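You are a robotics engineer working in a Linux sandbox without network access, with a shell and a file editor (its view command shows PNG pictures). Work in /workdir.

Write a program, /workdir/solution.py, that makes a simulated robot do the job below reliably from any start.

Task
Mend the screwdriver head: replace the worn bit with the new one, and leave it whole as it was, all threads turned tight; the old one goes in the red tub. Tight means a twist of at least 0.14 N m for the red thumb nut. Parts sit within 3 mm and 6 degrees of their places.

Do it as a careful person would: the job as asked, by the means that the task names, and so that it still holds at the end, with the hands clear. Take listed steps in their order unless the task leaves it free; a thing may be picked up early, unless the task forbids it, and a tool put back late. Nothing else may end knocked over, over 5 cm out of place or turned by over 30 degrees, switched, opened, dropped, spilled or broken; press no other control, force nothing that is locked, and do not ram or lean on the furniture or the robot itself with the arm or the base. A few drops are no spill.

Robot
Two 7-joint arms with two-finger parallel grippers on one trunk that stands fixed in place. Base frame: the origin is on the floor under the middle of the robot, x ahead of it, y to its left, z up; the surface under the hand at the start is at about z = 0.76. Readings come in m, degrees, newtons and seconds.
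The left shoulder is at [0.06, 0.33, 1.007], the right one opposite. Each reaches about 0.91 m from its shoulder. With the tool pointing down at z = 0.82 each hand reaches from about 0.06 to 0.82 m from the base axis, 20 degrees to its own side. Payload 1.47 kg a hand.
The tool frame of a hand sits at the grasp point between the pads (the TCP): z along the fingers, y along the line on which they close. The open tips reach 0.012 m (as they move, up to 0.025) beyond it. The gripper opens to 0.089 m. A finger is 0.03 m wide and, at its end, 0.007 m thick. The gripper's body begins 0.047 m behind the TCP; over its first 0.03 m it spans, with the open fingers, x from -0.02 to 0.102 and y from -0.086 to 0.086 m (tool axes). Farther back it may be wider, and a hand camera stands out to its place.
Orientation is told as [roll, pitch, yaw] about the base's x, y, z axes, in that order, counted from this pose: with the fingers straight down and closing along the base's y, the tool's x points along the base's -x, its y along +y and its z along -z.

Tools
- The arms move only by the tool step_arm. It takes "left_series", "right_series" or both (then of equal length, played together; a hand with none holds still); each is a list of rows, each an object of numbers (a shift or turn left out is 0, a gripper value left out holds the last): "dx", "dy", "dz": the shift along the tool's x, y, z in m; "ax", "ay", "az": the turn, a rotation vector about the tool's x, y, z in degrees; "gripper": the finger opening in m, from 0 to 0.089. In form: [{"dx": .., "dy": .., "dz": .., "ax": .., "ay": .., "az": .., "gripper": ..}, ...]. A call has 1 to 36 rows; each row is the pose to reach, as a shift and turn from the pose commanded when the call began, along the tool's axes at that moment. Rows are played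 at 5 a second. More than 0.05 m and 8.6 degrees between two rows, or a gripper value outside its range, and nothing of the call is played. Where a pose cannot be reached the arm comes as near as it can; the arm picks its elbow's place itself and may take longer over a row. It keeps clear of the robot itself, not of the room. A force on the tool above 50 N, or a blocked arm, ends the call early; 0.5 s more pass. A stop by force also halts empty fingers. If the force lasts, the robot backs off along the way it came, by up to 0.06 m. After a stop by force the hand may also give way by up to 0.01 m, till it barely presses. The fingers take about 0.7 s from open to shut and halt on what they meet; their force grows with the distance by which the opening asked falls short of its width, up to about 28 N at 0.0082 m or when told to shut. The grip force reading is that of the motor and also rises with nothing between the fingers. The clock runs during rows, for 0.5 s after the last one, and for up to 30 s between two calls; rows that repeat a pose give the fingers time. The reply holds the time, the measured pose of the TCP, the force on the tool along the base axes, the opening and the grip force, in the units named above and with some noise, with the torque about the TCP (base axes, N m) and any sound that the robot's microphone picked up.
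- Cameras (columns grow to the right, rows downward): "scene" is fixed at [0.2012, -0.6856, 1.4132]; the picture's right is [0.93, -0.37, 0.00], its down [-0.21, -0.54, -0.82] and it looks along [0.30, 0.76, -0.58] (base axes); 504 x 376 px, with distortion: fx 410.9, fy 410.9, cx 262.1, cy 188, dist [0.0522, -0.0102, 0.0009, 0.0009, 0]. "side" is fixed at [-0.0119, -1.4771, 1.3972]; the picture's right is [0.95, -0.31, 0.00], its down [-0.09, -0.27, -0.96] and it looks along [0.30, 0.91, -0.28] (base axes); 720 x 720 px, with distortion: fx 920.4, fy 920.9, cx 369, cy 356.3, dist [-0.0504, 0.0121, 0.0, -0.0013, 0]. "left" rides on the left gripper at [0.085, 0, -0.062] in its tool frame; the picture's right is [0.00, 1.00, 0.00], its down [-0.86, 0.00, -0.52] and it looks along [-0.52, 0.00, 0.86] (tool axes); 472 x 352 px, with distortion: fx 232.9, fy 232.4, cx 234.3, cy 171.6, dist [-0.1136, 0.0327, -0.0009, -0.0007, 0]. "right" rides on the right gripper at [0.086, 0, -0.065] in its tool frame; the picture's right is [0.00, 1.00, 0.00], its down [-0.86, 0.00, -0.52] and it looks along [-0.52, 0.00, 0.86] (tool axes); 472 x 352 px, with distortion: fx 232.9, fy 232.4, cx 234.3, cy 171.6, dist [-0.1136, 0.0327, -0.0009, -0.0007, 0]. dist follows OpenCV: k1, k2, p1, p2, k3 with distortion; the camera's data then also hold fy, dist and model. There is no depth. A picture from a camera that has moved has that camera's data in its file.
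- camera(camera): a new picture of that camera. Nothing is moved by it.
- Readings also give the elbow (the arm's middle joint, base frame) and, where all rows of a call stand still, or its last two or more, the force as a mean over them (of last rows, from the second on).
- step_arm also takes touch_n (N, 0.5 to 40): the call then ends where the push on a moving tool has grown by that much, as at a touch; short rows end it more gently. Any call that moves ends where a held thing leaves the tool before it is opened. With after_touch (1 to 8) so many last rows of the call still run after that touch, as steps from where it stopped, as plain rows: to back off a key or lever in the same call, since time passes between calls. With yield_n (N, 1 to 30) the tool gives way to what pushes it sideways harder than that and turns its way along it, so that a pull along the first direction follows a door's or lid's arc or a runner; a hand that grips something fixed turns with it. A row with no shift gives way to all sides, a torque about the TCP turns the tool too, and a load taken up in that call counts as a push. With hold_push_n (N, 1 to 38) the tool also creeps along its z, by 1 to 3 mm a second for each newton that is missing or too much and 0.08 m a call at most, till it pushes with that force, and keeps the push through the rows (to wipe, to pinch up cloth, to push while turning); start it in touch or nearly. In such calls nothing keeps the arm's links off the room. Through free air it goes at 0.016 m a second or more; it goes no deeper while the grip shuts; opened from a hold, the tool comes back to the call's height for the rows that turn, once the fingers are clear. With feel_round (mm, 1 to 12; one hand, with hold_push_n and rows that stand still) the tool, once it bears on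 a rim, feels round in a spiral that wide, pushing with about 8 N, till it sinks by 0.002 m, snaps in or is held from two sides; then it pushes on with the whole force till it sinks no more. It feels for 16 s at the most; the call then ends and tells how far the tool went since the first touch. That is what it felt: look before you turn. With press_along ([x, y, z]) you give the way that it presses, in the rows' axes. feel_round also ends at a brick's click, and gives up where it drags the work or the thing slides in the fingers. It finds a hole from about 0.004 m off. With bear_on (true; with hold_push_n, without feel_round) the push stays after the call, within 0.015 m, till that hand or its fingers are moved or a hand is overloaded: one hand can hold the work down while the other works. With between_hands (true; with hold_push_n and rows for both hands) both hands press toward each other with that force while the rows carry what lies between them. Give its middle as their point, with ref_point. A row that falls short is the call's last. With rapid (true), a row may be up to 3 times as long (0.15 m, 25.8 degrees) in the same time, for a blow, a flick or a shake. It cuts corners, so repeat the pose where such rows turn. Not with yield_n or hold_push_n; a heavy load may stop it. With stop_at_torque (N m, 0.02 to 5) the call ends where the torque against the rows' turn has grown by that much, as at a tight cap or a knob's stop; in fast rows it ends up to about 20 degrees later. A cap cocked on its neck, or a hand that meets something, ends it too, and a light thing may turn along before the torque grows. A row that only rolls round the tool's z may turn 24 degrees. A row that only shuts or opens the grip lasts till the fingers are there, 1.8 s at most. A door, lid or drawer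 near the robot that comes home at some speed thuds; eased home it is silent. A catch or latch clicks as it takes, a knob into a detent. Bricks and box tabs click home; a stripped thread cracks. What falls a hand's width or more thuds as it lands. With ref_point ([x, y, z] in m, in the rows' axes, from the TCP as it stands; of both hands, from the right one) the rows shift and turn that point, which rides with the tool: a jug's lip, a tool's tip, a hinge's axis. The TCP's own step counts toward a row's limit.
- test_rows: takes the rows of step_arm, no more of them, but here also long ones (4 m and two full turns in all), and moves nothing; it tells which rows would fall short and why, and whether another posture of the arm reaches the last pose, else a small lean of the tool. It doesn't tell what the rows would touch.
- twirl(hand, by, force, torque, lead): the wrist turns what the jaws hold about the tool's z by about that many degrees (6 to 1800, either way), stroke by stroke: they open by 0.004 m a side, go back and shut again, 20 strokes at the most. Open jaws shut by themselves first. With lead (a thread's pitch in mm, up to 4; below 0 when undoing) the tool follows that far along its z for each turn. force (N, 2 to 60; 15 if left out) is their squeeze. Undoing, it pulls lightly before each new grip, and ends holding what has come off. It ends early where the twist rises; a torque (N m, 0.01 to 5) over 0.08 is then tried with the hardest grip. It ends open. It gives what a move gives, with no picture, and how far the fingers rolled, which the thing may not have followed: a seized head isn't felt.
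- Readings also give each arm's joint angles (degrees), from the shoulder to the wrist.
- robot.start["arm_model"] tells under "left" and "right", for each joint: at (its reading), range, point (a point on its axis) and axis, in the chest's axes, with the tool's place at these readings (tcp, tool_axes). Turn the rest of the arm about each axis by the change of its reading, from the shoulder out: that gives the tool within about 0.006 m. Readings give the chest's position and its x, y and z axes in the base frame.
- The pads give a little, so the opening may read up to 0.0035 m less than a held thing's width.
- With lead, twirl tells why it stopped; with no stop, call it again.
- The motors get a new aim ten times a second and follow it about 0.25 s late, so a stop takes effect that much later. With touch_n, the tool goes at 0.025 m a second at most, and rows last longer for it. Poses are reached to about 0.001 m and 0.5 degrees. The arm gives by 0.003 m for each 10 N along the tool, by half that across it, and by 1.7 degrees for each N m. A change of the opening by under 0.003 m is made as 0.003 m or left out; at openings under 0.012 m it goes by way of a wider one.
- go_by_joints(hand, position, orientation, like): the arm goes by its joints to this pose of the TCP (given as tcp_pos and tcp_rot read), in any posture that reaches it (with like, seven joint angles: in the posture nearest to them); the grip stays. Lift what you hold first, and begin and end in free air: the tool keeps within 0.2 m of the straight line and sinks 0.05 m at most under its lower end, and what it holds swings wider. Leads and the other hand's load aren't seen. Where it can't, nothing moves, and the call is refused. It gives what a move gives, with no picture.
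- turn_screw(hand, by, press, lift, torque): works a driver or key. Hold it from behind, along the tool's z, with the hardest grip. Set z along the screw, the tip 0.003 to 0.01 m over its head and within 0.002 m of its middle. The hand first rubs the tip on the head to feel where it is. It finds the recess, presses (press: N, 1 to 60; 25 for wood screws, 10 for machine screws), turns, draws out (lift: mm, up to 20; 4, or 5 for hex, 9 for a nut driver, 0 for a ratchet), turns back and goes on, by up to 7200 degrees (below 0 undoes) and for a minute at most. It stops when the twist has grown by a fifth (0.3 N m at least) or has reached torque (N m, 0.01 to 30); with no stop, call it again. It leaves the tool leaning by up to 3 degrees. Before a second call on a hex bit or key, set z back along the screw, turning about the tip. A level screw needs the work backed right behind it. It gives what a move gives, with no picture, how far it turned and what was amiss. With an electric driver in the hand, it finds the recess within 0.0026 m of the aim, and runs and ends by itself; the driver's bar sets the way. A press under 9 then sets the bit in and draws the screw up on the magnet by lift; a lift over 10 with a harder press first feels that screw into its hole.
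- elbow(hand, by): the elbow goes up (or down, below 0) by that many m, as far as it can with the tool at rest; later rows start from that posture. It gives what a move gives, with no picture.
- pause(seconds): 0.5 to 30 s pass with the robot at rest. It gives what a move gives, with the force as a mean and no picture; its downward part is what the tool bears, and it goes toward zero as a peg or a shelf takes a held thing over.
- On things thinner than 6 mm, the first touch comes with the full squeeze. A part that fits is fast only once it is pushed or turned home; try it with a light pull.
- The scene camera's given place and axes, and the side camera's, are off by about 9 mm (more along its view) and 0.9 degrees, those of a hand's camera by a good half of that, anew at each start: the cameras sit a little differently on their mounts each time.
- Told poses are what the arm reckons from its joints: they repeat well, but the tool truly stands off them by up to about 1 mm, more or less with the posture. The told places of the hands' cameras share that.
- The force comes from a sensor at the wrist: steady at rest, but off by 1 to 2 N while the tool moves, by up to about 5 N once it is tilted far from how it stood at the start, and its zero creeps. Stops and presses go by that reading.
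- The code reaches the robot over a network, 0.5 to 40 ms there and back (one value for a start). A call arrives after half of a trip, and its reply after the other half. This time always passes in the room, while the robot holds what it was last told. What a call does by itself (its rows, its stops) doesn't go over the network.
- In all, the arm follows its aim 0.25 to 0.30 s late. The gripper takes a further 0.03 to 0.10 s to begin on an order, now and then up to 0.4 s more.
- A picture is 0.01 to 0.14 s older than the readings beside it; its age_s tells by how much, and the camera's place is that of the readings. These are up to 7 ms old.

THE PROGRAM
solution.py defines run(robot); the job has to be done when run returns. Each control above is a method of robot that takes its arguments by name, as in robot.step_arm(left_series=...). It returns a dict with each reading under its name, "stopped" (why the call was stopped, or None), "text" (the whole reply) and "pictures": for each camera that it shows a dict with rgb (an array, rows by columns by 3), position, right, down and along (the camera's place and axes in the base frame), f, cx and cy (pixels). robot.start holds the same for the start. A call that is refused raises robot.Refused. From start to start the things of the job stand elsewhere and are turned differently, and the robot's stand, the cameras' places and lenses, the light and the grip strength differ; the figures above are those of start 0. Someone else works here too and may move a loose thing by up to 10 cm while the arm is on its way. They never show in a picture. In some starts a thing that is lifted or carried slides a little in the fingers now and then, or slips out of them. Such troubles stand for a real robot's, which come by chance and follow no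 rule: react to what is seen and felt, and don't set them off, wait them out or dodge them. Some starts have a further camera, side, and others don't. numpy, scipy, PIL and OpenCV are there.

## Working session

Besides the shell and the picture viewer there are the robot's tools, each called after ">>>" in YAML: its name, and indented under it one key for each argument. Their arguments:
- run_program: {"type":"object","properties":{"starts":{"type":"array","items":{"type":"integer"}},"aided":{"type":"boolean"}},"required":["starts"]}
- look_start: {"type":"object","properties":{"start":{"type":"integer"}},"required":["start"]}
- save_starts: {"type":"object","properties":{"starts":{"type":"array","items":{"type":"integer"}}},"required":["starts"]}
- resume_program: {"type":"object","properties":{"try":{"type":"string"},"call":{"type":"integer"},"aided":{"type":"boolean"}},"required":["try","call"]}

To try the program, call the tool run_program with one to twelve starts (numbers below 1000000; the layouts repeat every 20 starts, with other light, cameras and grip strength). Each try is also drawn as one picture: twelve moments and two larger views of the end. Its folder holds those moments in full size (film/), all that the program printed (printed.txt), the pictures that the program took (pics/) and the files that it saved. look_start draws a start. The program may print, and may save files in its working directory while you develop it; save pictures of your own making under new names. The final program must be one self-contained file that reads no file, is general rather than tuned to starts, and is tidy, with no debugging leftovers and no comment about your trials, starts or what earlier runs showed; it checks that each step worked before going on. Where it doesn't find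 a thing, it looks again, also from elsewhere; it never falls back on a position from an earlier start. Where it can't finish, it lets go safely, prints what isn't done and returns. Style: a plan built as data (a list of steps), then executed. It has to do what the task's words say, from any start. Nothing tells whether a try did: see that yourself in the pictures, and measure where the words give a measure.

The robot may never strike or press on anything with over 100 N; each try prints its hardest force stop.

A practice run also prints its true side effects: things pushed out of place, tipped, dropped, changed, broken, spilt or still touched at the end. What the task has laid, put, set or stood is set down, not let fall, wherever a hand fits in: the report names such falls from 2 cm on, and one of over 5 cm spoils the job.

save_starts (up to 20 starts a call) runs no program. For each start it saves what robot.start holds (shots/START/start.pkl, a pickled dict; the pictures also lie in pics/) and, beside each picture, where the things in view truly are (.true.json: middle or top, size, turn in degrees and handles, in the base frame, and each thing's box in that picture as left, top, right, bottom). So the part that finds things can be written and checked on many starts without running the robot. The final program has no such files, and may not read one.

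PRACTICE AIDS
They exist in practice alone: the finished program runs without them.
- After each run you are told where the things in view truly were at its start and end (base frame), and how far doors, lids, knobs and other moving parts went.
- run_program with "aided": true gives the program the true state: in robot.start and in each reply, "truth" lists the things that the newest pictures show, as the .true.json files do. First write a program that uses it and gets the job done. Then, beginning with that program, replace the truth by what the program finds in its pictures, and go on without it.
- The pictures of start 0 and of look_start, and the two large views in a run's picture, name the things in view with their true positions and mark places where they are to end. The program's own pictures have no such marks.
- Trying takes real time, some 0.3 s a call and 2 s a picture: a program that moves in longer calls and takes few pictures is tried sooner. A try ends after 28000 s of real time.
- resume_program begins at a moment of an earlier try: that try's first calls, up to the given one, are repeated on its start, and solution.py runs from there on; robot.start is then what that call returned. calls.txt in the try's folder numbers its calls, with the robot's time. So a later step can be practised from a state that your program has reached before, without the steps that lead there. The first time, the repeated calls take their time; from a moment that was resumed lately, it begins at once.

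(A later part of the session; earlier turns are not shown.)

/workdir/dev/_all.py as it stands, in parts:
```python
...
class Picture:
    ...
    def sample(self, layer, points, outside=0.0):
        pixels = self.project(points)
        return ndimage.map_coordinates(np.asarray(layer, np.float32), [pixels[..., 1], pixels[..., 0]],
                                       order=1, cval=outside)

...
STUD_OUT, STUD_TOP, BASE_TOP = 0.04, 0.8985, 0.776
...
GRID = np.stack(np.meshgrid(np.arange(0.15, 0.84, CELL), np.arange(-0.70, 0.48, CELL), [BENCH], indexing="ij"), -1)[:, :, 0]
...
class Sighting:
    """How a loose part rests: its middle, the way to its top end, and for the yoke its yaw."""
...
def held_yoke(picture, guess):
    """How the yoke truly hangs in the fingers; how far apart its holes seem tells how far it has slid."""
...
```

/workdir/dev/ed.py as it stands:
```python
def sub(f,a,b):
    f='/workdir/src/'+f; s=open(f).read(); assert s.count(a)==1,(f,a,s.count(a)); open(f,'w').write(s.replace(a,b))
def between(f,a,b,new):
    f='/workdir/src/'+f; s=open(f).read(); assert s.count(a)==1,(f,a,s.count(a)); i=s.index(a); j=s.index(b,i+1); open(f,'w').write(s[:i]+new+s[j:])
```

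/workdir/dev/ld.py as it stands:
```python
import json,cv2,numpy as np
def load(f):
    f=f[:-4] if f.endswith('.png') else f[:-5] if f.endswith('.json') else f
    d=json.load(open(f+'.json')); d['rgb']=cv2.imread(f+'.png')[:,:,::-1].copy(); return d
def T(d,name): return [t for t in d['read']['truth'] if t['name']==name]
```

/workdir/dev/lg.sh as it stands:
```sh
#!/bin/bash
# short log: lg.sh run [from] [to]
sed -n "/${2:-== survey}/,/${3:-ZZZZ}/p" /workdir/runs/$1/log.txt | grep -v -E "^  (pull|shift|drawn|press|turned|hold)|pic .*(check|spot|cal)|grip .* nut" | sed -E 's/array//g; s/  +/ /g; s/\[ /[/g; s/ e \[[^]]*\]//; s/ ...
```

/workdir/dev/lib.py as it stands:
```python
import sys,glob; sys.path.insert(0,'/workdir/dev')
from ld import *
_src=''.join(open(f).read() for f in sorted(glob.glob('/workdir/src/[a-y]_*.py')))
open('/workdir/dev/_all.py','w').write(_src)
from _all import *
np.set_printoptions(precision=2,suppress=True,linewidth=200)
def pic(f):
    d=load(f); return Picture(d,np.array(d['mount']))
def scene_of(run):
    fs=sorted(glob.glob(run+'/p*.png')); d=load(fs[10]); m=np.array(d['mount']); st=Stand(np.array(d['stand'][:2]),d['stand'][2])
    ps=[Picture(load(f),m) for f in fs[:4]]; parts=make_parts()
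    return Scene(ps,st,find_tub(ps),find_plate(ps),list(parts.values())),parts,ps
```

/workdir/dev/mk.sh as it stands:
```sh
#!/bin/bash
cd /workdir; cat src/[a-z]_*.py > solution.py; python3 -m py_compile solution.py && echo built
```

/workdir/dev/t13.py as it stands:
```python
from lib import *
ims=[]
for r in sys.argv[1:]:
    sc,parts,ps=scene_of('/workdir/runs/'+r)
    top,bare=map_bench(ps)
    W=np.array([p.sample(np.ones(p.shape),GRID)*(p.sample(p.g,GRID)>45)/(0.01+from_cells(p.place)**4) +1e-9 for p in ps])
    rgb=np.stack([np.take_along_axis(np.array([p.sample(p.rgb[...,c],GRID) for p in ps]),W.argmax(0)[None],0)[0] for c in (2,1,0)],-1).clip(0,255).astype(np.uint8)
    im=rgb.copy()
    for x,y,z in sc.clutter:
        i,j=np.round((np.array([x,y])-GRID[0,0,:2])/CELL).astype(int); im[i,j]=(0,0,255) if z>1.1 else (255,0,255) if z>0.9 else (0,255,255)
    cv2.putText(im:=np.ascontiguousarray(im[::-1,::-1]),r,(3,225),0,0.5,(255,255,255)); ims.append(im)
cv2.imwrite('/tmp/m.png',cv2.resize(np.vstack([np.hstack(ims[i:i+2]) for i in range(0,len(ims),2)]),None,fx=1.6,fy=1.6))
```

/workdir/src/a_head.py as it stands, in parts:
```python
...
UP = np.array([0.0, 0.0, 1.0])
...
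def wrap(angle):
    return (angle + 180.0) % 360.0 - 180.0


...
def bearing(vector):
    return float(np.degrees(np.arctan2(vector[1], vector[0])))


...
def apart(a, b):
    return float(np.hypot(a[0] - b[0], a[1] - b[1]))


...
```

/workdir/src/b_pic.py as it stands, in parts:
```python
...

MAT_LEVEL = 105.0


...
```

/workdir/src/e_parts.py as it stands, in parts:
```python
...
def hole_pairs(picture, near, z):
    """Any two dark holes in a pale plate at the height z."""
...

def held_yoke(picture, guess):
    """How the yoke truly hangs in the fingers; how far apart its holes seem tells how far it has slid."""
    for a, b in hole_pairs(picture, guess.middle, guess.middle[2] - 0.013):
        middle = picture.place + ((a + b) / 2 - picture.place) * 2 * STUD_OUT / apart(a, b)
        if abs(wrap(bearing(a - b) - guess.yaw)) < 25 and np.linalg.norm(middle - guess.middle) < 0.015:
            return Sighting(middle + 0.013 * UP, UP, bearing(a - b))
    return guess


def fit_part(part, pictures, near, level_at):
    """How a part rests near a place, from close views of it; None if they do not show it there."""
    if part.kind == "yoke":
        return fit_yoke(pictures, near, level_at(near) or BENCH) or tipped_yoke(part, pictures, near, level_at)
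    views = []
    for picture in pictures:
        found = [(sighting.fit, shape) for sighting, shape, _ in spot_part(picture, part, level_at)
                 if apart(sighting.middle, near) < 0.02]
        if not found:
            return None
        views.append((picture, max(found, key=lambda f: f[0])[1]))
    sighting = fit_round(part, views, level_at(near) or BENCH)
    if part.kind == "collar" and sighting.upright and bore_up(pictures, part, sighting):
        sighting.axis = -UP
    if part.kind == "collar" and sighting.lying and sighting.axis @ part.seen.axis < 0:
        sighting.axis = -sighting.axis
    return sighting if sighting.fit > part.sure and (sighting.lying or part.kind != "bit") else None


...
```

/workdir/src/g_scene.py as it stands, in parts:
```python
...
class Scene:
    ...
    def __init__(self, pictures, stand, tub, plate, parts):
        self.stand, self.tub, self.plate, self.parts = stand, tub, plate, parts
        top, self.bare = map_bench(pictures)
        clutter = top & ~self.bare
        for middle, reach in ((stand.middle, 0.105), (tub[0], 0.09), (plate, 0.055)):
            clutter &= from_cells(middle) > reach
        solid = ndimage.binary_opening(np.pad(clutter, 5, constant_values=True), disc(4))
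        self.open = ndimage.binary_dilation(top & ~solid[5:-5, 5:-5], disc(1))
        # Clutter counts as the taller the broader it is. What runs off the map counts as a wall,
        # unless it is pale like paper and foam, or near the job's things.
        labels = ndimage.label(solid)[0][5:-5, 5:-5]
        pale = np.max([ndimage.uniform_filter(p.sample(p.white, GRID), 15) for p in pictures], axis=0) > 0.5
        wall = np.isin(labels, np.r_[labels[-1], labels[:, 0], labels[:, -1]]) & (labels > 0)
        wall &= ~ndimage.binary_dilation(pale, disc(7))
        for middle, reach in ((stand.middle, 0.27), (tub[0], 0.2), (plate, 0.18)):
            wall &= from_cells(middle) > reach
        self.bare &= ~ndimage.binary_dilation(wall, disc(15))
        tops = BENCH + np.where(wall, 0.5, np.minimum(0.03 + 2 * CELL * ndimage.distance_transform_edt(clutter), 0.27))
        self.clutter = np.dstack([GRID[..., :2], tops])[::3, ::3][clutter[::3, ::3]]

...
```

View /tmp/m.png

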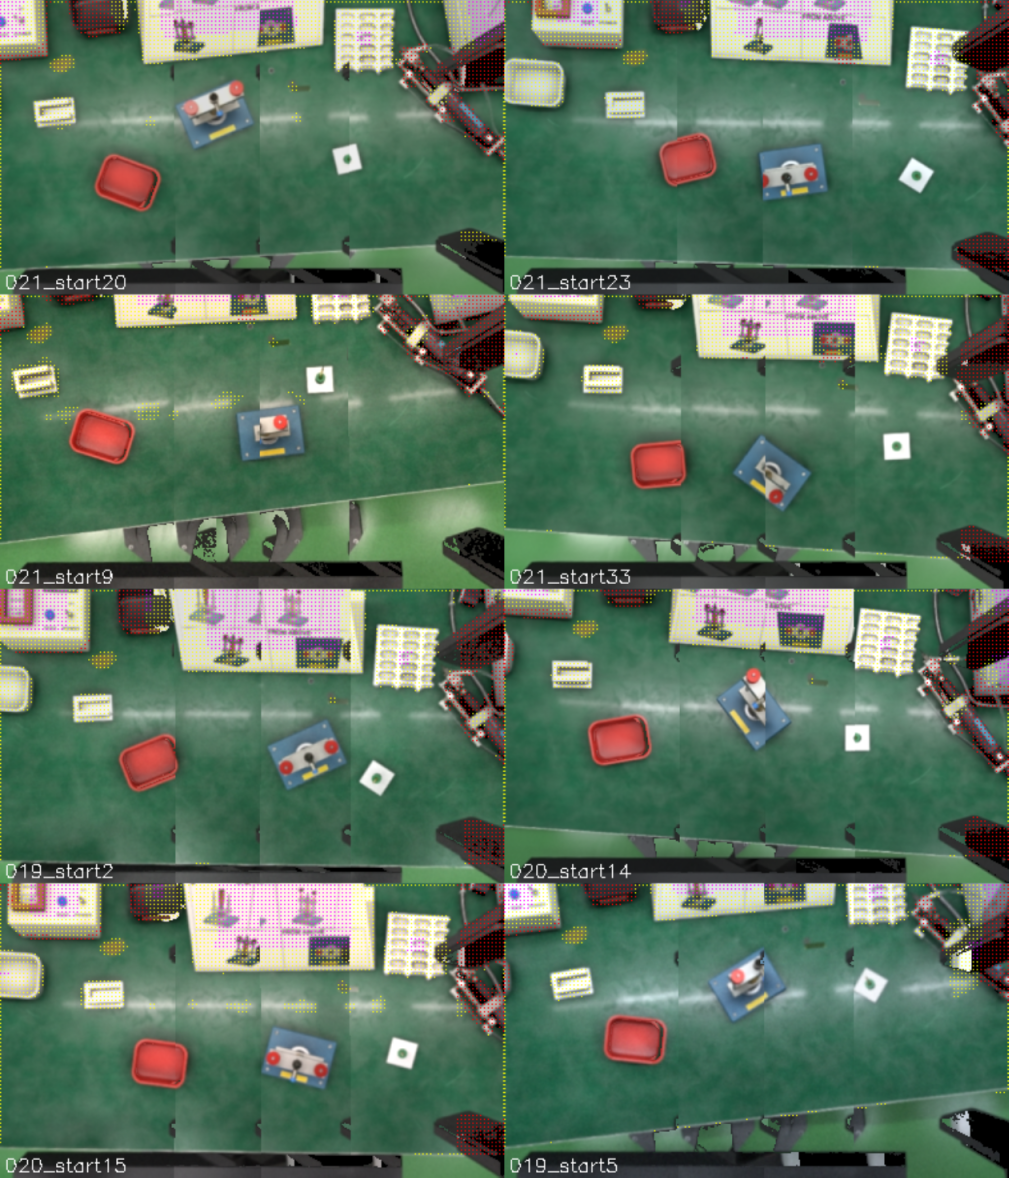

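```bash
cd /workdir/dev && python3 - <<'E'
from ed import *
sub('g_scene.py','p.sample(p.white, GRID), 15) for p in pictures], axis=0) > 0.5','p.sample(p.rgb.min(-1) > 195, GRID), 15) for p in pictures], axis=0) > 0.4')
E
python3 t13.py 021_start20 020_start14 019_start5 021_start9 021_start12 021_start24 && python3 -c "
import cv2; m=cv2.imread('/tmp/m.png'); cv2.imwrite('/tmp/m.png',cv2.resize(m,None,fx=0.7,fy=0.7,interpolation=cv2.INTER_AREA))"
cat > t18.py <<'E'
from lib import *
for f in sorted(glob.glob('/workdir/runs/021*/p*held.png')):
    d=load(f); p=pic(f); tcp=np.array(d['read']['right_tcp_pos']); g=Sighting(tcp-0.016*UP,UP,d['stand'][2])
    s=held_yoke(p,g); print(f[-28:],(s.middle-g.middle)*1000,wrap(s.yaw-g.yaw))
E
python3 t18.py
```

```text
uns/021_start2/p045_held.png [0.75 0.07 1.38] -0.23842177957374133
ns/021_start23/p049_held.png [0.24 0.16 1.48] -0.14696658371474314
ns/021_start24/p042_held.png [0.26 0.36 1.9 ] -0.27577471874883486
ns/021_start33/p041_held.png [-0.18 -0.1   2.05] -0.3058163454388705
ns/021_start34/p052_held.png [-11.13   6.93  15.92] -0.3808353643198643
uns/021_start9/p048_held.png [0.03 0.04 1.6 ] -0.2612505185250029
```

View /tmp/m.png

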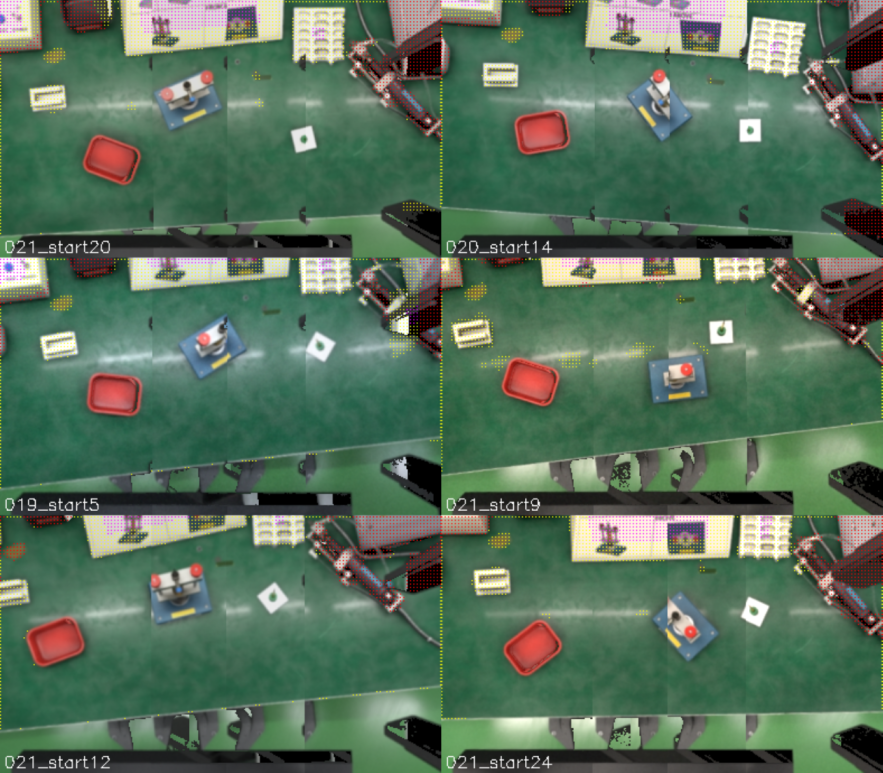

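```bash
cd /workdir/dev && python3 - <<'E'
from ed import *
sub('g_scene.py','p.sample(p.rgb.min(-1) > 195, GRID)','p.sample(p.rgb[:FINGER_ROW].min(-1) > 195, GRID)')
sub('b_pic.py','MAT_LEVEL = 105.0','MAT_LEVEL = 105.0\nFINGER_ROW = 205  # the fingers show below this row')
between('e_parts.py','def held_yoke','def fit_part','''def held_yoke(picture, guess):
    """How the yoke truly hangs in the fingers; how far apart its holes seem tells how far it has slid."""
    found = [(0.015, guess)]
    for a, b in hole_pairs(picture, guess.middle, guess.middle[2] - 0.012):
        middle = picture.place + ((a + b) / 2 - picture.place) * 2 * STUD_OUT / apart(a, b) + 0.012 * UP
        if abs(wrap(bearing(a - b) - guess.yaw)) < 25:
            found.append((np.linalg.norm(middle - guess.middle), Sighting(middle, UP, bearing(a - b))))
    return min(found, key=lambda f: f[0])[1]


''')
E
python3 t18.py; cd ..; dev/mk.sh
```

```text
uns/021_start2/p045_held.png [0.75 0.07 0.38] -0.2384217795736845
ns/021_start23/p049_held.png [0.24 0.16 0.48] -0.14696658371474314
ns/021_start24/p042_held.png [0.26 0.36 0.9 ] -0.27577471874883486
ns/021_start33/p041_held.png [-0.18 -0.1   1.05] -0.3058163454388705
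ns/021_start34/p052_held.png [0.27 0.31 1.28] -0.10352515564864007
uns/021_start9/p048_held.png [0.03 0.04 0.6 ] -0.2612505185250029
built
```

>>> run_program:
  starts: [9,12,20,23,34,35,36,37]
  aided: true

```text
start 9: the program ran to its end; ended at 1103 s after 713 calls; force stops 0; side effects: none; picture: runs/023_start9/film.png
truly, at the start (base frame, m): service stand middle [0.512, -0.153, 0.83], turned -83.0 degrees; new bit middle [0.635, -0.27, 0.8], turned -87.0 degrees; brass barrel middle [0.512, -0.153, 0.848], turned -83.0 degrees; nose yoke middle [0.503, -0.154, 0.897], turned -83.0 degrees; red thumb nut middle [0.507, -0.114, 0.891], turned -83.0 degrees; red thumb nut middle [0.516, -0.193, 0.891], turned -83.0 degrees; head scrap top [0.503, 0.235, 0.764], turned -108.0 degrees; red tub middle [0.503, 0.235, 0.777], turned -108.0 degrees
truly, at the end (base frame, m): service stand middle [0.512, -0.153, 0.83], turned -83.0 degrees; new bit middle [0.512, -0.153, 0.859], turned -139.0 degrees; brass barrel middle [0.512, -0.153, 0.848], turned -154.0 degrees; nose yoke middle [0.504, -0.155, 0.897], turned -83.0 degrees; red thumb nut middle [0.507, -0.114, 0.891], turned 121.0 degrees; red thumb nut middle [0.516, -0.193, 0.891], turned -52.0 degrees; worn bit middle [0.502, 0.23, 0.767], turned -14.0 degrees; head scrap top [0.503, 0.235, 0.764], turned -108.0 degrees; green bit stand middle [0.635, -0.27, 0.769], turned -87.0 degrees; tape strip middle [0.723, -0.176, 0.76], turned -84.0 degrees; round sticker middle [0.761, -0.107, 0.76], turned -13.0 degrees
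truly, parts that move: screwdriver direction switch slides from -4 (shut) to 4 (open) mm: -4 at the start, -4 to -4 on the way, -4 at the end; screwdriver trigger turns from 0 (shut) to 3 (open) degrees: -0 at the start, -0 to -0 on the way, -0 at the end; vibration dial turns from -110 (shut) to 110 (open) degrees: -0 at the start, -0 to -0 on the way, -0 at the end; separator door turns from 0 (shut) to 110 (open) degrees: 0 at the start, 0 to 0 on the way, 0 at the end; feeder power switch turns from -24 (shut) to 24 (open) degrees: 24 at the start, 24 to 24 on the way, 24 at the end; test button slides from 0 (shut) to 2 (open) mm: -0 at the start, -0 to -0 on the way, -0 at the end
t724 fit yoke : the yoke does not go on
The head is whole again with the new bit, and the worn bit lies in the tub.

start 12: the program ran to its end; ended at 982 s after 585 calls; force stops 0; side effects: none; picture: runs/023_start12/film.png
truly, at the start (base frame, m): service stand middle [0.615, 0.001, 0.83], turned -76.0 degrees; new bit middle [0.614, -0.249, 0.8], turned -52.0 degrees; brass barrel middle [0.615, 0.001, 0.848], turned -76.0 degrees; nose yoke middle [0.607, -0.001, 0.897], turned -76.0 degrees; red thumb nut middle [0.606, 0.039, 0.891], turned -76.0 degrees; red thumb nut middle [0.625, -0.038, 0.891], turned -76.0 degrees; head scrap top [0.498, 0.32, 0.764], turned -70.0 degrees
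truly, at the end (base frame, m): service stand middle [0.615, 0.0, 0.83], turned -76.0 degrees; new bit middle [0.615, 0.001, 0.859], turned -94.0 degrees; brass barrel middle [0.616, 0.001, 0.848], turned -143.0 degrees; nose yoke middle [0.608, -0.001, 0.897], turned -76.0 degrees; red thumb nut middle [0.606, 0.039, 0.891], turned -20.0 degrees; red thumb nut middle [0.625, -0.038, 0.891], turned -169.0 degrees; head scrap top [0.498, 0.32, 0.764], turned -70.0 degrees; green bit stand middle [0.614, -0.249, 0.769], turned -52.0 degrees
truly, parts that move: screwdriver trigger turns from 0 (shut) to 3 (open) degrees: -0 at the start, -0 to -0 on the way, -0 at the end; separator door turns from 0 (shut) to 110 (open) degrees: 0 at the start, 0 to 0 on the way, 0 at the end; screwdriver direction switch slides from -4 (shut) to 4 (open) mm: -4 at the start, -4 to -4 on the way, -4 at the end; vibration dial turns from -110 (shut) to 110 (open) degrees: -0 at the start, -0 to -0 on the way, -0 at the end; feeder power switch turns from -24 (shut) to 24 (open) degrees: 24 at the start, 24 to 24 on the way, 24 at the end; test button slides from 0 (shut) to 2 (open) mm: -0 at the start, -0 to -0 on the way, -0 at the end
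The head is whole again with the new bit, and the worn bit lies in the tub.

start 20: the program ran to its end; ended at 1001 s after 611 calls; force stops 0; side effects: none; picture: runs/023_start20/film.png
truly, at the start (base frame, m): service stand middle [0.567, -0.022, 0.83], turned -67.0 degrees; new bit middle [0.466, -0.333, 0.8], turned -76.0 degrees; brass barrel middle [0.567, -0.022, 0.848], turned -67.0 degrees; nose yoke middle [0.559, -0.026, 0.897], turned -67.0 degrees; red thumb nut middle [0.551, 0.014, 0.891], turned -67.0 degrees; red thumb nut middle [0.583, -0.059, 0.891], turned -67.0 degrees; head scrap top [0.416, 0.181, 0.764], turned -111.0 degrees; red tub middle [0.416, 0.181, 0.777], turned -111.0 degrees
truly, at the end (base frame, m): service stand middle [0.565, -0.024, 0.83], turned -67.0 degrees; new bit middle [0.564, -0.025, 0.859], turned -113.0 degrees; brass barrel middle [0.566, -0.024, 0.848], turned -142.0 degrees; nose yoke middle [0.557, -0.028, 0.897], turned -68.0 degrees; red thumb nut middle [0.549, 0.012, 0.891], turned -132.0 degrees; red thumb nut middle [0.58, -0.061, 0.891], turned 149.0 degrees; head scrap top [0.416, 0.181, 0.764], turned -111.0 degrees; green bit stand middle [0.465, -0.333, 0.769], turned -76.0 degrees; tape strip middle [0.63, -0.222, 0.76], turned -87.0 degrees
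truly, parts that move: separator door turns from 0 (shut) to 110 (open) degrees: 0 at the start, 0 to 0 on the way, 0 at the end; vibration dial turns from -110 (shut) to 110 (open) degrees: -0 at the start, -0 to -0 on the way, -0 at the end; feeder power switch turns from -24 (shut) to 24 (open) degrees: 24 at the start, 24 to 24 on the way, 24 at the end; screwdriver trigger turns from 0 (shut) to 3 (open) degrees: -0 at the start, -0 to -0 on the way, -0 at the end; screwdriver direction switch slides from -4 (shut) to 4 (open) mm: -4 at the start, -4 to -4 on the way, -4 at the end; tester power switch turns from -24 (shut) to 24 (open) degrees: -24 at the start, -24 to -24 on the way, -24 at the end; test button slides from 0 (shut) to 2 (open) mm: -0 at the start, -0 to -0 on the way, -0 at the end
The head is whole again with the new bit, and the worn bit lies in the tub.

start 23: the program ran to its end; ended at 1067 s after 690 calls; force stops 0; side effects: none; picture: runs/023_start23/film.png
truly, at the start (base frame, m): service stand middle [0.437, -0.195, 0.83], turned -82.0 degrees; new bit middle [0.428, -0.485, 0.8], turned -122.0 degrees; brass barrel middle [0.437, -0.195, 0.848], turned -82.0 degrees; nose yoke middle [0.428, -0.196, 0.897], turned -82.0 degrees; red thumb nut middle [0.431, -0.155, 0.891], turned -82.0 degrees; red thumb nut middle [0.442, -0.234, 0.891], turned -82.0 degrees; head scrap top [0.465, 0.052, 0.764], turned -77.0 degrees; green bit stand middle [0.428, -0.485, 0.769], turned -122.0 degrees; red tub middle [0.465, 0.052, 0.777], turned -77.0 degrees; separator door middle [0.669, -0.733, 0.974], turned to 0.0 degrees (shut 0.0, open 110.0); tape strip middle [0.597, -0.376, 0.76], turned -92.0 degrees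; vibration dial middle [0.659, -0.8, 1.068], turned to -0.0 degrees (shut -110.0, open 110.0); clear screw tube middle [0.554, -0.749, 0.823]; screwdriver trigger middle [0.492, -0.752, 0.803], turned to -0.0 degrees (shut 0.0, open 3.0); auto-feed screwdriver middle [0.535, -0.702, 0.782], turned -142.0 degrees; round sticker middle [0.646, -0.313, 0.76], turned -22.0 degrees
truly, at the end (base frame, m): service stand middle [0.436, -0.195, 0.83], turned -82.0 degrees; new bit middle [0.437, -0.195, 0.859], turned -154.0 degrees; brass barrel middle [0.437, -0.195, 0.848], turned -161.0 degrees; nose yoke middle [0.429, -0.196, 0.897], turned -82.0 degrees; red thumb nut middle [0.431, -0.155, 0.891], turned -172.0 degrees; red thumb nut middle [0.442, -0.234, 0.891], turned -52.0 degrees; worn bit middle [0.467, 0.048, 0.767], turned 16.0 degrees; head scrap top [0.465, 0.052, 0.764], turned -77.0 degrees; tape strip middle [0.597, -0.376, 0.76], turned -92.0 degrees; round sticker middle [0.646, -0.313, 0.76], turned -22.0 degrees; green bit stand middle [0.427, -0.485, 0.769], turned -122.0 degrees; screwdriver head leaflet middle [0.788, -0.221, 0.893], turned -93.0 degrees; red tub middle [0.465, 0.052, 0.777], turned -77.0 degrees
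truly, parts that move: separator door turns from 0 (shut) to 110 (open) degrees: 0 at the start, 0 to 0 on the way, 0 at the end; vibration dial turns from -110 (shut) to 110 (open) degrees: -0 at the start, -0 to -0 on the way, -0 at the end; screwdriver trigger turns from 0 (shut) to 3 (open) degrees: -0 at the start, -0 to -0 on the way, -0 at the end; test button slides from 0 (shut) to 2 (open) mm: -0 at the start, -0 to -0 on the way, -0 at the end; tester power switch turns from -24 (shut) to 24 (open) degrees: -24 at the start, -24 to -24 on the way, -24 at the end; screwdriver direction switch slides from -4 (shut) to 4 (open) mm: -4 at the start, -4 to -4 on the way, -4 at the end
t452 fit new bit : the new bit is not in its place
t493 fit new bit : the new bit is not in its place
The head is whole again with the new bit, and the worn bit lies in the tub.

start 34: the program ran to its end; ended at 965 s after 580 calls; force stops 0; side effects: none; picture: runs/023_start34/film.png
truly, at the start (base frame, m): service stand middle [0.552, -0.105, 0.83], turned -143.0 degrees; new bit middle [0.49, -0.347, 0.8], turned -90.0 degrees; brass barrel middle [0.552, -0.105, 0.848], turned -143.0 degrees; nose yoke middle [0.547, -0.098, 0.897], turned -143.0 degrees; red thumb nut middle [0.584, -0.08, 0.891], turned -143.0 degrees; red thumb nut middle [0.52, -0.129, 0.891], turned -143.0 degrees; head scrap top [0.484, 0.207, 0.764], turned -80.0 degrees; red tub middle [0.484, 0.207, 0.777], turned -80.0 degrees; green bit stand middle [0.49, -0.347, 0.769], turned -90.0 degrees
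truly, at the end (base frame, m): service stand middle [0.552, -0.105, 0.83], turned -143.0 degrees; new bit middle [0.552, -0.105, 0.859], turned 157.0 degrees; brass barrel middle [0.553, -0.104, 0.848], turned 124.0 degrees; nose yoke middle [0.548, -0.098, 0.897], turned -143.0 degrees; red thumb nut middle [0.584, -0.08, 0.891], turned 111.0 degrees; red thumb nut middle [0.52, -0.129, 0.891], turned 66.0 degrees; worn bit middle [0.485, 0.204, 0.767], turned -165.0 degrees; head scrap top [0.484, 0.207, 0.764], turned -80.0 degrees; green bit stand middle [0.49, -0.347, 0.769], turned -90.0 degrees; tape strip middle [0.62, -0.254, 0.76], turned -94.0 degrees
truly, parts that move: separator door turns from 0 (shut) to 110 (open) degrees: 0 at the start, 0 to 0 on the way, 0 at the end; vibration dial turns from -110 (shut) to 110 (open) degrees: -0 at the start, -0 to -0 on the way, -0 at the end; screwdriver trigger turns from 0 (shut) to 3 (open) degrees: -0 at the start, -0 to -0 on the way, -0 at the end; screwdriver direction switch slides from -4 (shut) to 4 (open) mm: -4 at the start, -4 to -4 on the way, -4 at the end; tester power switch turns from -24 (shut) to 24 (open) degrees: -24 at the start, -24 to -24 on the way, -24 at the end; test button slides from 0 (shut) to 2 (open) mm: -0 at the start, -0 to -0 on the way, -0 at the end
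The head is whole again with the new bit, and the worn bit lies in the tub.

start 35: the program ran to its end; ended at 1003 s after 618 calls; force stops 0; side effects: none; picture: runs/023_start35/film.png
truly, at the start (base frame, m): service stand middle [0.432, -0.219, 0.83], turned -104.0 degrees; new bit middle [0.441, -0.461, 0.8], turned -105.0 degrees; brass barrel middle [0.432, -0.219, 0.848], turned -104.0 degrees; nose yoke middle [0.423, -0.217, 0.897], turned -104.0 degrees; red thumb nut middle [0.442, -0.18, 0.891], turned -104.0 degrees; red thumb nut middle [0.422, -0.258, 0.891], turned -104.0 degrees; head scrap top [0.42, 0.105, 0.764], turned -97.0 degrees; red tub middle [0.42, 0.105, 0.777], turned -97.0 degrees; module holder middle [0.575, 0.238, 0.775], turned -88.0 degrees; green bit stand middle [0.441, -0.461, 0.769], turned -105.0 degrees
truly, at the end (base frame, m): service stand middle [0.431, -0.219, 0.83], turned -105.0 degrees; new bit middle [0.431, -0.219, 0.859], turned -165.0 degrees; brass barrel middle [0.431, -0.218, 0.848], turned 172.0 degrees; nose yoke middle [0.423, -0.217, 0.897], turned -105.0 degrees; red thumb nut middle [0.441, -0.18, 0.891], turned 161.0 degrees; red thumb nut middle [0.421, -0.258, 0.891], turned -76.0 degrees; worn bit middle [0.42, 0.102, 0.767], turned -4.0 degrees; head scrap top [0.421, 0.105, 0.764], turned -97.0 degrees; tape strip middle [0.591, -0.335, 0.76], turned -91.0 degrees; green bit stand middle [0.441, -0.461, 0.769], turned -105.0 degrees; screwdriver head leaflet middle [0.729, -0.186, 0.893], turned -89.0 degrees
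truly, parts that move: tester power switch turns from -24 (shut) to 24 (open) degrees: -24 at the start, -24 to -24 on the way, -24 at the end; test button slides from 0 (shut) to 2 (open) mm: -0 at the start, -0 to -0 on the way, -0 at the end; screwdriver trigger turns from 0 (shut) to 3 (open) degrees: -0 at the start, -0 to -0 on the way, -0 at the end; screwdriver direction switch slides from -4 (shut) to 4 (open) mm: -4 at the start, -4 to -4 on the way, -4 at the end; manual feed button slides from 0 (shut) to 2 (open) mm: -0 at the start, -0 to -0 on the way, -0 at the end
The head is whole again with the new bit, and the worn bit lies in the tub.

start 36: the program ran to its end; ended at 1224 s after 779 calls; force stops 0; side effects: none; picture: runs/023_start36/film.png
truly, at the start (base frame, m): service stand middle [0.569, -0.162, 0.83], turned -126.0 degrees; new bit middle [0.546, -0.334, 0.8], turned -105.0 degrees; brass barrel middle [0.569, -0.162, 0.848], turned -126.0 degrees; nose yoke middle [0.562, -0.157, 0.897], turned -126.0 degrees; red thumb nut middle [0.592, -0.129, 0.891], turned -126.0 degrees; red thumb nut middle [0.546, -0.194, 0.891], turned -126.0 degrees; head scrap top [0.548, 0.183, 0.764], turned -85.0 degrees; red tub middle [0.548, 0.183, 0.777], turned -85.0 degrees; green bit stand middle [0.546, -0.334, 0.769], turned -105.0 degrees
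truly, at the end (base frame, m): service stand middle [0.569, -0.162, 0.83], turned -126.0 degrees; new bit middle [0.569, -0.162, 0.859], turned 159.0 degrees; brass barrel middle [0.569, -0.162, 0.848], turned 141.0 degrees; nose yoke middle [0.563, -0.157, 0.897], turned -126.0 degrees; red thumb nut middle [0.592, -0.129, 0.891], turned -88.0 degrees; red thumb nut middle [0.545, -0.194, 0.891], turned 106.0 degrees; worn bit middle [0.548, 0.181, 0.767], turned 1.0 degrees; head scrap top [0.548, 0.183, 0.764], turned -85.0 degrees; green bit stand middle [0.546, -0.334, 0.769], turned -105.0 degrees; tape strip middle [0.704, -0.214, 0.76], turned -84.0 degrees; round sticker middle [0.743, -0.146, 0.76], turned -14.0 degrees; screwdriver head leaflet middle [0.849, -0.053, 0.893], turned -85.0 degrees
truly, parts that move: screwdriver direction switch slides from -4 (shut) to 4 (open) mm: -4 at the start, -4 to -4 on the way, -4 at the end; screwdriver trigger turns from 0 (shut) to 3 (open) degrees: -0 at the start, -0 to -0 on the way, -0 at the end; vibration dial turns from -110 (shut) to 110 (open) degrees: -0 at the start, -0 to -0 on the way, -0 at the end; separator door turns from 0 (shut) to 110 (open) degrees: 0 at the start, 0 to 0 on the way, 0 at the end; feeder power switch turns from -24 (shut) to 24 (open) degrees: 24 at the start, 24 to 24 on the way, 24 at the end; counter reset button slides from 0 (shut) to 2 (open) mm: -0 at the start, -0 to -0 on the way, -0 at the end; tester power switch turns from -24 (shut) to 24 (open) degrees: -24 at the start, -24 to -24 on the way, -24 at the end; test button slides from 0 (shut) to 2 (open) mm: -0 at the start, -0 to -0 on the way, -0 at the end
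t439 fit new bit : the new bit is not in its place
t580 fit new bit : the new bit is nowhere to be seen
t626 fit new bit : the new bit is not in its place
t667 fit new bit : the new bit is not in its place
The head is whole again with the new bit, and the worn bit lies in the tub.

start 37: the program ran to its end; ended at 994 s after 599 calls; force stops 0; side effects: none; picture: runs/023_start37/film.png
truly, at the start (base frame, m): service stand middle [0.573, -0.103, 0.83], turned -70.0 degrees; new bit middle [0.534, -0.398, 0.8], turned -103.0 degrees; brass barrel middle [0.573, -0.103, 0.848], turned -70.0 degrees; nose yoke middle [0.565, -0.105, 0.897], turned -70.0 degrees; red thumb nut middle [0.559, -0.065, 0.891], turned -70.0 degrees; red thumb nut middle [0.586, -0.14, 0.891], turned -70.0 degrees; head scrap top [0.572, 0.161, 0.764], turned -126.0 degrees; red tub middle [0.572, 0.161, 0.777], turned -126.0 degrees
truly, at the end (base frame, m): service stand middle [0.573, -0.102, 0.83], turned -70.0 degrees; new bit middle [0.573, -0.102, 0.859], turned -113.0 degrees; brass barrel middle [0.574, -0.102, 0.848], turned -124.0 degrees; nose yoke middle [0.566, -0.105, 0.897], turned -70.0 degrees; red thumb nut middle [0.56, -0.065, 0.891], turned -150.0 degrees; red thumb nut middle [0.587, -0.14, 0.891], turned -133.0 degrees; head scrap top [0.572, 0.161, 0.764], turned -126.0 degrees; green bit stand middle [0.533, -0.398, 0.769], turned -103.0 degrees
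truly, parts that move: screwdriver trigger turns from 0 (shut) to 3 (open) degrees: -0 at the start, -0 to -0 on the way, -0 at the end; screwdriver direction switch slides from -4 (shut) to 4 (open) mm: -4 at the start, -4 to -4 on the way, -4 at the end; tester power switch turns from -24 (shut) to 24 (open) degrees: -24 at the start, -24 to -24 on the way, -24 at the end; test button slides from 0 (shut) to 2 (open) mm: -0 at the start, -0 to -0 on the way, -0 at the end
t620 fit yoke : the fingers did not close on the yoke
The head is whole again with the new bit, and the worn bit lies in the tub.
```

```bash
cd /workdir && cp solution.py dev/sol_023.py && echo "## 23" && W=210 dev/lg.sh 023_start23 "== fit new" "== fit collar"; echo "## 36"; W=210 dev/lg.sh 023_start36 "== fit new" "== fit collar"; echo "## 9"; sed -n '/== fit yoke/,/== screw/p' runs/023_start9/log.txt | sed -E 's/array//g; s/  +/ /g; s/\[ /[/g; s/stopped in row [0-9]+: //' | cut -c1-190 | awk 'NR<16||NR>32'; echo "## 37"; W=210 dev/lg.sh 023_start37 "== fit yoke" "== screw"
```

```text
## 23
== fit new bit t394 [36.6 3.7 -14. 112.3 35.6 63.7 -96.8]
026_c 027_c  seen new bit at [0.4275 -0.4845] -> (([0.4275, -0.4845, 0.8 ]), ([0., 0., 1.]), 0.0, 0.0) true [0.428, -0.485, 0.8] -122.0 0
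 grip new bit t413 [0.4275, -0.4841, 0.8152] [0.0, -0.1, -150.1] F [0.6, 0.9, -0.2] w 0.004
 grip new bit t416 [0.4274, -0.4846, 0.8156] [0.1, 0.0, -59.8] F [0.6, 0.6, 0.0] w 0.004
 probe -1.5 t429 [0.4362, -0.1949, 0.8871] [0.0, 0.1, -81.9] F [0.5, 1.0, -0.3] w 0.004 TOUCH
 probe -1.9 t433 [0.4358, -0.1944, 0.8867] [0.1, 0.1, -81.9] F [0.3, 0.7, -0.6] w 0.004 TOUCH
 probe -1.5 t436 [0.436, -0.195, 0.8871] [0.0, 0.1, -81.9] F [0.4, 0.9, -0.7] w 0.004 TOUCH
 probe -0.4 t440 [0.4371, -0.1943, 0.8882] [0.0, 0.1, -81.9] F [0.3, 0.8, -0.5] w 0.004 TOUCH
 sunk new bit -0.2 t445 [0.4356, -0.1948, 0.8744] [0.0, 0.1, -81.9] F [0.3, 0.8, 0.0] w 0.004 TOUCH
 felt top -1.7 t452 [0.4373, -0.194, 0.9163] [0.2, 0.1, -81.6] F [0.4, 0.7, 3.0] w 0.0
 TROUBLE the new bit is not in its place t452 [0.4373, -0.194, 0.9163] [0.2, 0.1, -81.6] F [0.4, 0.7, 3.0] w 0.0
 felt top -1.5 t461 [0.4366, -0.1944, 0.9165] [-0.1, 0.1, -81.7] F [0.5, 0.8, 0.0] w 0.0 TOUCH
 grip new bit t471 [0.4359, -0.194, 0.8732] [0.1, 0.3, -81.6] F [-0.5, 0.6, -0.2] w 0.004
 sunk new bit -1.9 t486 [0.4356, -0.1938, 0.8729] [0.1, 0.1, -81.6] F [0.7, 0.9, -0.2] w 0.004 TOUCH
 felt top -1.8 t493 [0.437, -0.1936, 0.9162] [0.1, -0.1, -81.6] F [0.5, 1.0, 3.2] w 0.0
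 TROUBLE the new bit is not in its place t493 [0.437, -0.1936, 0.9162] [0.1, -0.1, -81.6] F [0.5, 1.0, 3.2] w 0.0
 felt top -1.7 t502 [0.4363, -0.1942, 0.9163] [-0.2, -0.1, -81.7] F [0.5, 1.0, 0.2] w 0.0 TOUCH
 grip new bit t512 [0.4359, -0.1946, 0.8728] [-0.2, 0.1, -81.6] F [0.4, 0.8, -0.1] w 0.004
 probe -2.9 t525 [0.4364, -0.1947, 0.8856] [0.0, 0.0, -81.7] F [0.3, 0.8, -0.3] w 0.004 TOUCH
 probe -3.1 t529 [0.4362, -0.1943, 0.8854] [0.0, 0.0, -81.7] F [0.4, 0.9, -0.4] w 0.004 TOUCH
 probe -3.1 t532 [0.4361, -0.1951, 0.8854] [0.0, 0.0, -81.7] F [0.1, 0.9, -0.3] w 0.004 TOUCH
 probe -2.5 t536 [0.4368, -0.1939, 0.886] [0.0, 0.0, -81.7] F [0.3, 0.9, -0.4] w 0.004 TOUCH
 sunk new bit -2.1 t541 [0.4355, -0.1949, 0.8724] [0.0, 0.0, -81.7] F [0.4, 0.8, -0.4] w 0.004 TOUCH
 felt top -1.7 t548 [0.4368, -0.1942, 0.9163] [0.0, 0.0, -81.9] F [0.5, 1.0, 0.0] w 0.0 TOUCH
== fit collar t548 [12.3 -9.7 7.3 136.1 1.5 53.5 -79.4]
## 36
== fit new bit t396 [23.8 32.7 9.5 73.4 26.7 67.9 -83.6]
027_c 028_c  seen new bit at [0.5455 -0.3346] -> (([0.5455, -0.3346, 0.8 ]), ([0., 0., 1.]), 0.0, 0.0) true [0.546, -0.334, 0.8] -105.0 0
 grip new bit t414 [0.5454, -0.3346, 0.8159] [-0.1, -0.1, -119.9] F [-0.1, 0.4, 0.6] w 0.0042
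 grip new bit t417 [0.5455, -0.3346, 0.816] [0.0, 0.3, -29.9] F [0.0, 0.5, 0.1] w 0.0042
 sunk new bit -0.0 t432 [0.5685, -0.1624, 0.875] [0.3, 0.0, -126.3] F [-0.3, 0.3, 0.6] w 0.0042 TOUCH
 felt top -1.5 t439 [0.5695, -0.1625, 0.9165] [0.1, 0.3, -125.8] F [-0.2, -0.1, 3.3] w 0.0
 TROUBLE the new bit is not in its place t439 [0.5695, -0.1625, 0.9165] [0.1, 0.3, -125.8] F [-0.2, -0.1, 3.3] w 0.0
 felt top -1.6 t449 [0.5696, -0.1628, 0.9164] [-0.1, 0.0, -126.3] F [-0.2, 0.4, 3.5] w 0.0
031_w 032_c 033_c  seen new bit at [0.5704 -0.1557] -> None true [0.569, -0.162, 0.859] 158.0 1
034_w 035_w 036_w 037_c 038_c  seen new bit at [0.6294 -0.1607] -> None true [0.569, -0.162, 0.859] 158.0 1
039_w 040_w 041_w 042_c 043_c  seen new bit at [0.5354 -0.1335] -> None true [0.569, -0.162, 0.859] 158.0 1
044_w 045_w 046_w 047_w  seen new bit at [0.8086 0.2215] -> [] true [0.569, -0.162, 0.859] 158.0 1
048_w 049_w 050_c 051_c  seen new bit at [0.579 -0.173] -> None true [0.569, -0.162, 0.859] 158.0 1
052_w 053_w 054_w 055_c 056_c  seen new bit at [0.5975 -0.2683] -> None true [0.569, -0.162, 0.859] 158.0 1
057_w 058_w 059_c 060_c  seen new bit at [0.5188 -0.1584] -> None true [0.569, -0.162, 0.859] 158.0 1
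061_w 062_w 063_w 064_w  TROUBLE the new bit is nowhere to be seen t580 [0.2496, 0.2623, 1.0008] [0.0, 30.6, -175.0] F [-0.3, 0.2, 0.3] w 0.0889
 felt top -1.3 t595 [0.5693, -0.1626, 0.9167] [0.0, 0.0, -126.0] F [-0.3, 0.4, 1.1] w 0.0 TOUCH
 grip new bit t605 [0.569, -0.1627, 0.8734] [-0.1, 0.0, -126.0] F [0.2, 0.0, 0.7] w 0.0042
 sunk new bit -1.5 t620 [0.5691, -0.1625, 0.8732] [-0.1, -0.1, -126.0] F [0.3, 0.3, 0.5] w 0.0042 TOUCH
 felt top -1.8 t626 [0.5693, -0.1624, 0.9162] [0.2, 0.4, -126.1] F [0.0, -0.1, 3.3] w 0.0
 TROUBLE the new bit is not in its place t626 [0.5693, -0.1624, 0.9162] [0.2, 0.4, -126.1] F [0.0, -0.1, 3.3] w 0.0
 felt top -1.2 t636 [0.5697, -0.1619, 0.9168] [0.0, 0.2, -126.1] F [0.2, 0.1, 1.2] w 0.0 TOUCH
 grip new bit t646 [0.5691, -0.1627, 0.8729] [0.0, 0.2, -126.1] F [0.0, 0.1, 0.5] w 0.0042
 sunk new bit -1.3 t661 [0.5689, -0.1622, 0.8728] [0.1, -0.3, -126.1] F [-0.2, 0.0, 0.4] w 0.0042 TOUCH
 felt top -1.5 t667 [0.5697, -0.1621, 0.9165] [0.1, 0.4, -126.1] F [0.0, 0.6, 3.4] w 0.0
 TROUBLE the new bit is not in its place t667 [0.5697, -0.1621, 0.9165] [0.1, 0.4, -126.1] F [0.0, 0.6, 3.4] w 0.0
 felt top -1.4 t677 [0.5691, -0.1619, 0.9166] [-0.2, -0.1, -126.1] F [-0.1, -0.1, 0.8] w 0.0 TOUCH
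 grip new bit t687 [0.5688, -0.1625, 0.8734] [0.3, 0.0, -126.1] F [0.2, 0.1, 0.8] w 0.0042
 sunk new bit -1.5 t702 [0.569, -0.1623, 0.8733] [-0.1, 0.1, -126.1] F [0.4, -0.1, 0.7] w 0.0042 TOUCH
 felt top -1.2 t709 [0.569, -0.1624, 0.9168] [-0.1, 0.1, -126.1] F [0.1, 0.1, 1.2] w 0.0 TOUCH
== fit collar t709 [25.4 15.3 -7.9 106.3 2.6 58.5 -37.5]
## 9
== fit yoke t603 [2.6 7.9 19.4 119.7 -3.3 52.8 -73.4]
 pic p039_close
 pic p040_close
 seen yoke at [0.5397 -0.4029] -> (([0.5396, -0.4028, 0.784 ]), ([0., 0., 1.]), -158.9, 1.0) true [0.536, -0.396, 0.784] -159.0 0
 grip yoke t620 [0.54, -0.4027, 0.7997] [0.1, 0.0, -68.8] e [0.4, 0.1, -0.3] F [0.5, -0.2, 0.1] Tz -0.01 w 0.016
 hold [0.0434 -0. 15.6993] 0.0
 pic p041_check
 shift 0.0003
 pic p042_held
 hold [-0.3142 -0. 15.9633] 0.035
 probe 1.3 t634 [0.5124, -0.1522, 0.9403] [0.2, 0.1, 10.9] e [0.7, 0.2, -0.0] F [0.4, -0.5, 0.2] Tz -0.02 w 0.0156 TOUCH
 probe 1.4 t638 [0.5122, -0.1521, 0.9404] [0.1, 0.0, 10.9] e [0.8, -0.1, 0.1] F [0.4, -0.4, 0.0] Tz 0.01 w 0.0156 TOUCH
 probe 1.1 t641 [0.5123, -0.1537, 0.9401] [0.2, 0.0, 10.9] e [0.5, -0.6, 0.1] F [0.5, -0.2, 0.0] Tz -0.01 w 0.0156 TOUCH
 probe 1.0 t645 [0.5127, -0.1516, 0.94] [0.2, 0.1, 10.9] e [0.4, 0.1, 0.0] F [0.1, -0.3, 0.6] Tz -0.01 w 0.0156 TOUCH
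 probe 1.0 t648 [0.5113, -0.1527, 0.94] [0.2, 0.0, 10.9] e [0.6, -0.1, 0.1] F [0.4, -0.2, 0.0] Tz 0.0 w 0.0156 TOUCH
 probe 0.2 t716 [0.5102, -0.1513, 0.9392] [-0.1, -0.1, 10.9] e [0.4, -0.3, -0.0] F [0.2, 0.0, -0.4] Tz -0.01 w 0.0156 TOUCH
 probe 0.0 t720 [0.5131, -0.1547, 0.939] [-0.1, -0.1, 10.9] e [0.8, 0.0, 0.0] F [0.3, -0.1, 0.1] Tz -0.01 w 0.0156 TOUCH
 probe 0.0 t724 [0.5133, -0.1503, 0.939] [-0.1, -0.1, 10.9] e [0.3, -0.0, 0.0] F [-0.1, -0.5, 0.4] Tz 0.0 w 0.0156 TOUCH
 TROUBLE the yoke does not go on t724 [0.5129, -0.1505, 0.9421] [-0.1, -0.1, 10.9] e [-0.1, -0.2, 0.1] F [0.1, -0.5, -1.3] Tz -0.01 w 0.0156
 pic p043_spot
 down yoke 0.0 t736 [0.5399, -0.4022, 0.8] [0.0, 0.1, -68.6] e [0.0, 0.5, 0.0] F [-0.1, -0.3, 0.1] Tz -0.02 w 0.0156 TOUCH
 pic p044_close
 pic p045_close
 seen yoke at [0.54 -0.4025] -> (([0.5394, -0.4013, 0.784 ]), ([0., 0., 1.]), -172.1, 1.0) true [0.537, -0.394, 0.784] -172.0 0
 grip yoke t756 [0.539, -0.4014, 0.7998] [0.0, -0.1, -81.9] e [-0.4, -0.1, -0.2] F [-0.2, -0.2, -0.1] Tz -0.02 w 0.016
 hold [0.0379 0. 15.8 ] 0.0
 pic p046_check
 shift 0.0002
 pic p047_held
 hold [0.0214 0. 15.8702] 0.0
 sunk yoke 10.9 t772 [0.5127, -0.1524, 0.9238] [0.1, 0.0, 9.2] e [0.6, -0.1, -0.0] F [0.0, -0.2, -1.1] Tz -0.01 w 0.016 TOUCH
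 felt 1.2 t778 [0.5108, -0.1534, 0.9141] [0.2, -1.0, 9.2] e [0.0, 0.0, 0.0] F [1.1, 0.5, 0.0] Tz -0.06 w 0.016 the right tool went since the first touch: [-0.0019, -0.0009, -0.0002] it sank 
 felt top 0.8 t788 [0.5122, -0.152, 0.9108] [-0.1, -0.1, -172.9] e [0.2, 0.3, 0.0] F [-0.1, -0.2, 0.4] Tz -0.01 w 0.0283 TOUCH
== screw_on second nut t788 [0.8 7.1 21.3 118.6 -3. 54.9 16.5]
## 37
== fit yoke t603 [2.4 22.9 24.8 100.9 -11.1 58.6 -79. ]
038_c 039_c  seen yoke at [0.4317 0.0432] -> (([0.4319, 0.0426, 0.784 ]), ([0., 0., 1.]), -101.9, 1.0) true [0.389, 0.131, 0.784] -108.0 0
 grip yoke t620 [0.4319, 0.043, 0.7999] [-0.2, 0.0, -12.1] F [0.3, 0.8, -0.5] w 0.0
 TROUBLE the fingers did not close on the yoke t620 [0.4319, 0.043, 0.7999] [-0.2, 0.0, -12.1] F [0.3, 0.8, -0.5] w 0.0
 felt top -4.2 t637 [0.573, -0.1027, 0.9058] [-0.1, 0.1, -160.2] F [0.5, 0.5, -0.3] w 0.03
041_w 042_c 043_c  seen yoke at [0.3694 0.141 ] -> (([0.3946, 0.135 , 0.784 ]), ([0., 0., 1.]), -108.3, 1.0) true [0.386, 0.138, 0.784] -108.0 0
 grip yoke t658 [0.3946, 0.135, 0.7999] [0.0, -0.1, -18.1] F [0.4, 0.5, -0.5] w 0.016
045_h  sunk yoke 1.0 t674 [0.574, -0.1028, 0.913] [0.0, -0.2, 19.9] F [0.5, 0.8, -0.4] w 0.016 TOUCH
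 felt top -0.4 t684 [0.5727, -0.1027, 0.9096] [0.0, 0.0, -159.9] F [0.6, 0.6, -0.4] w 0.0285 TOUCH
== screw_on second nut t684 [17.3 20.4 7.5 100.3 -3. 59.5 5.8]
```

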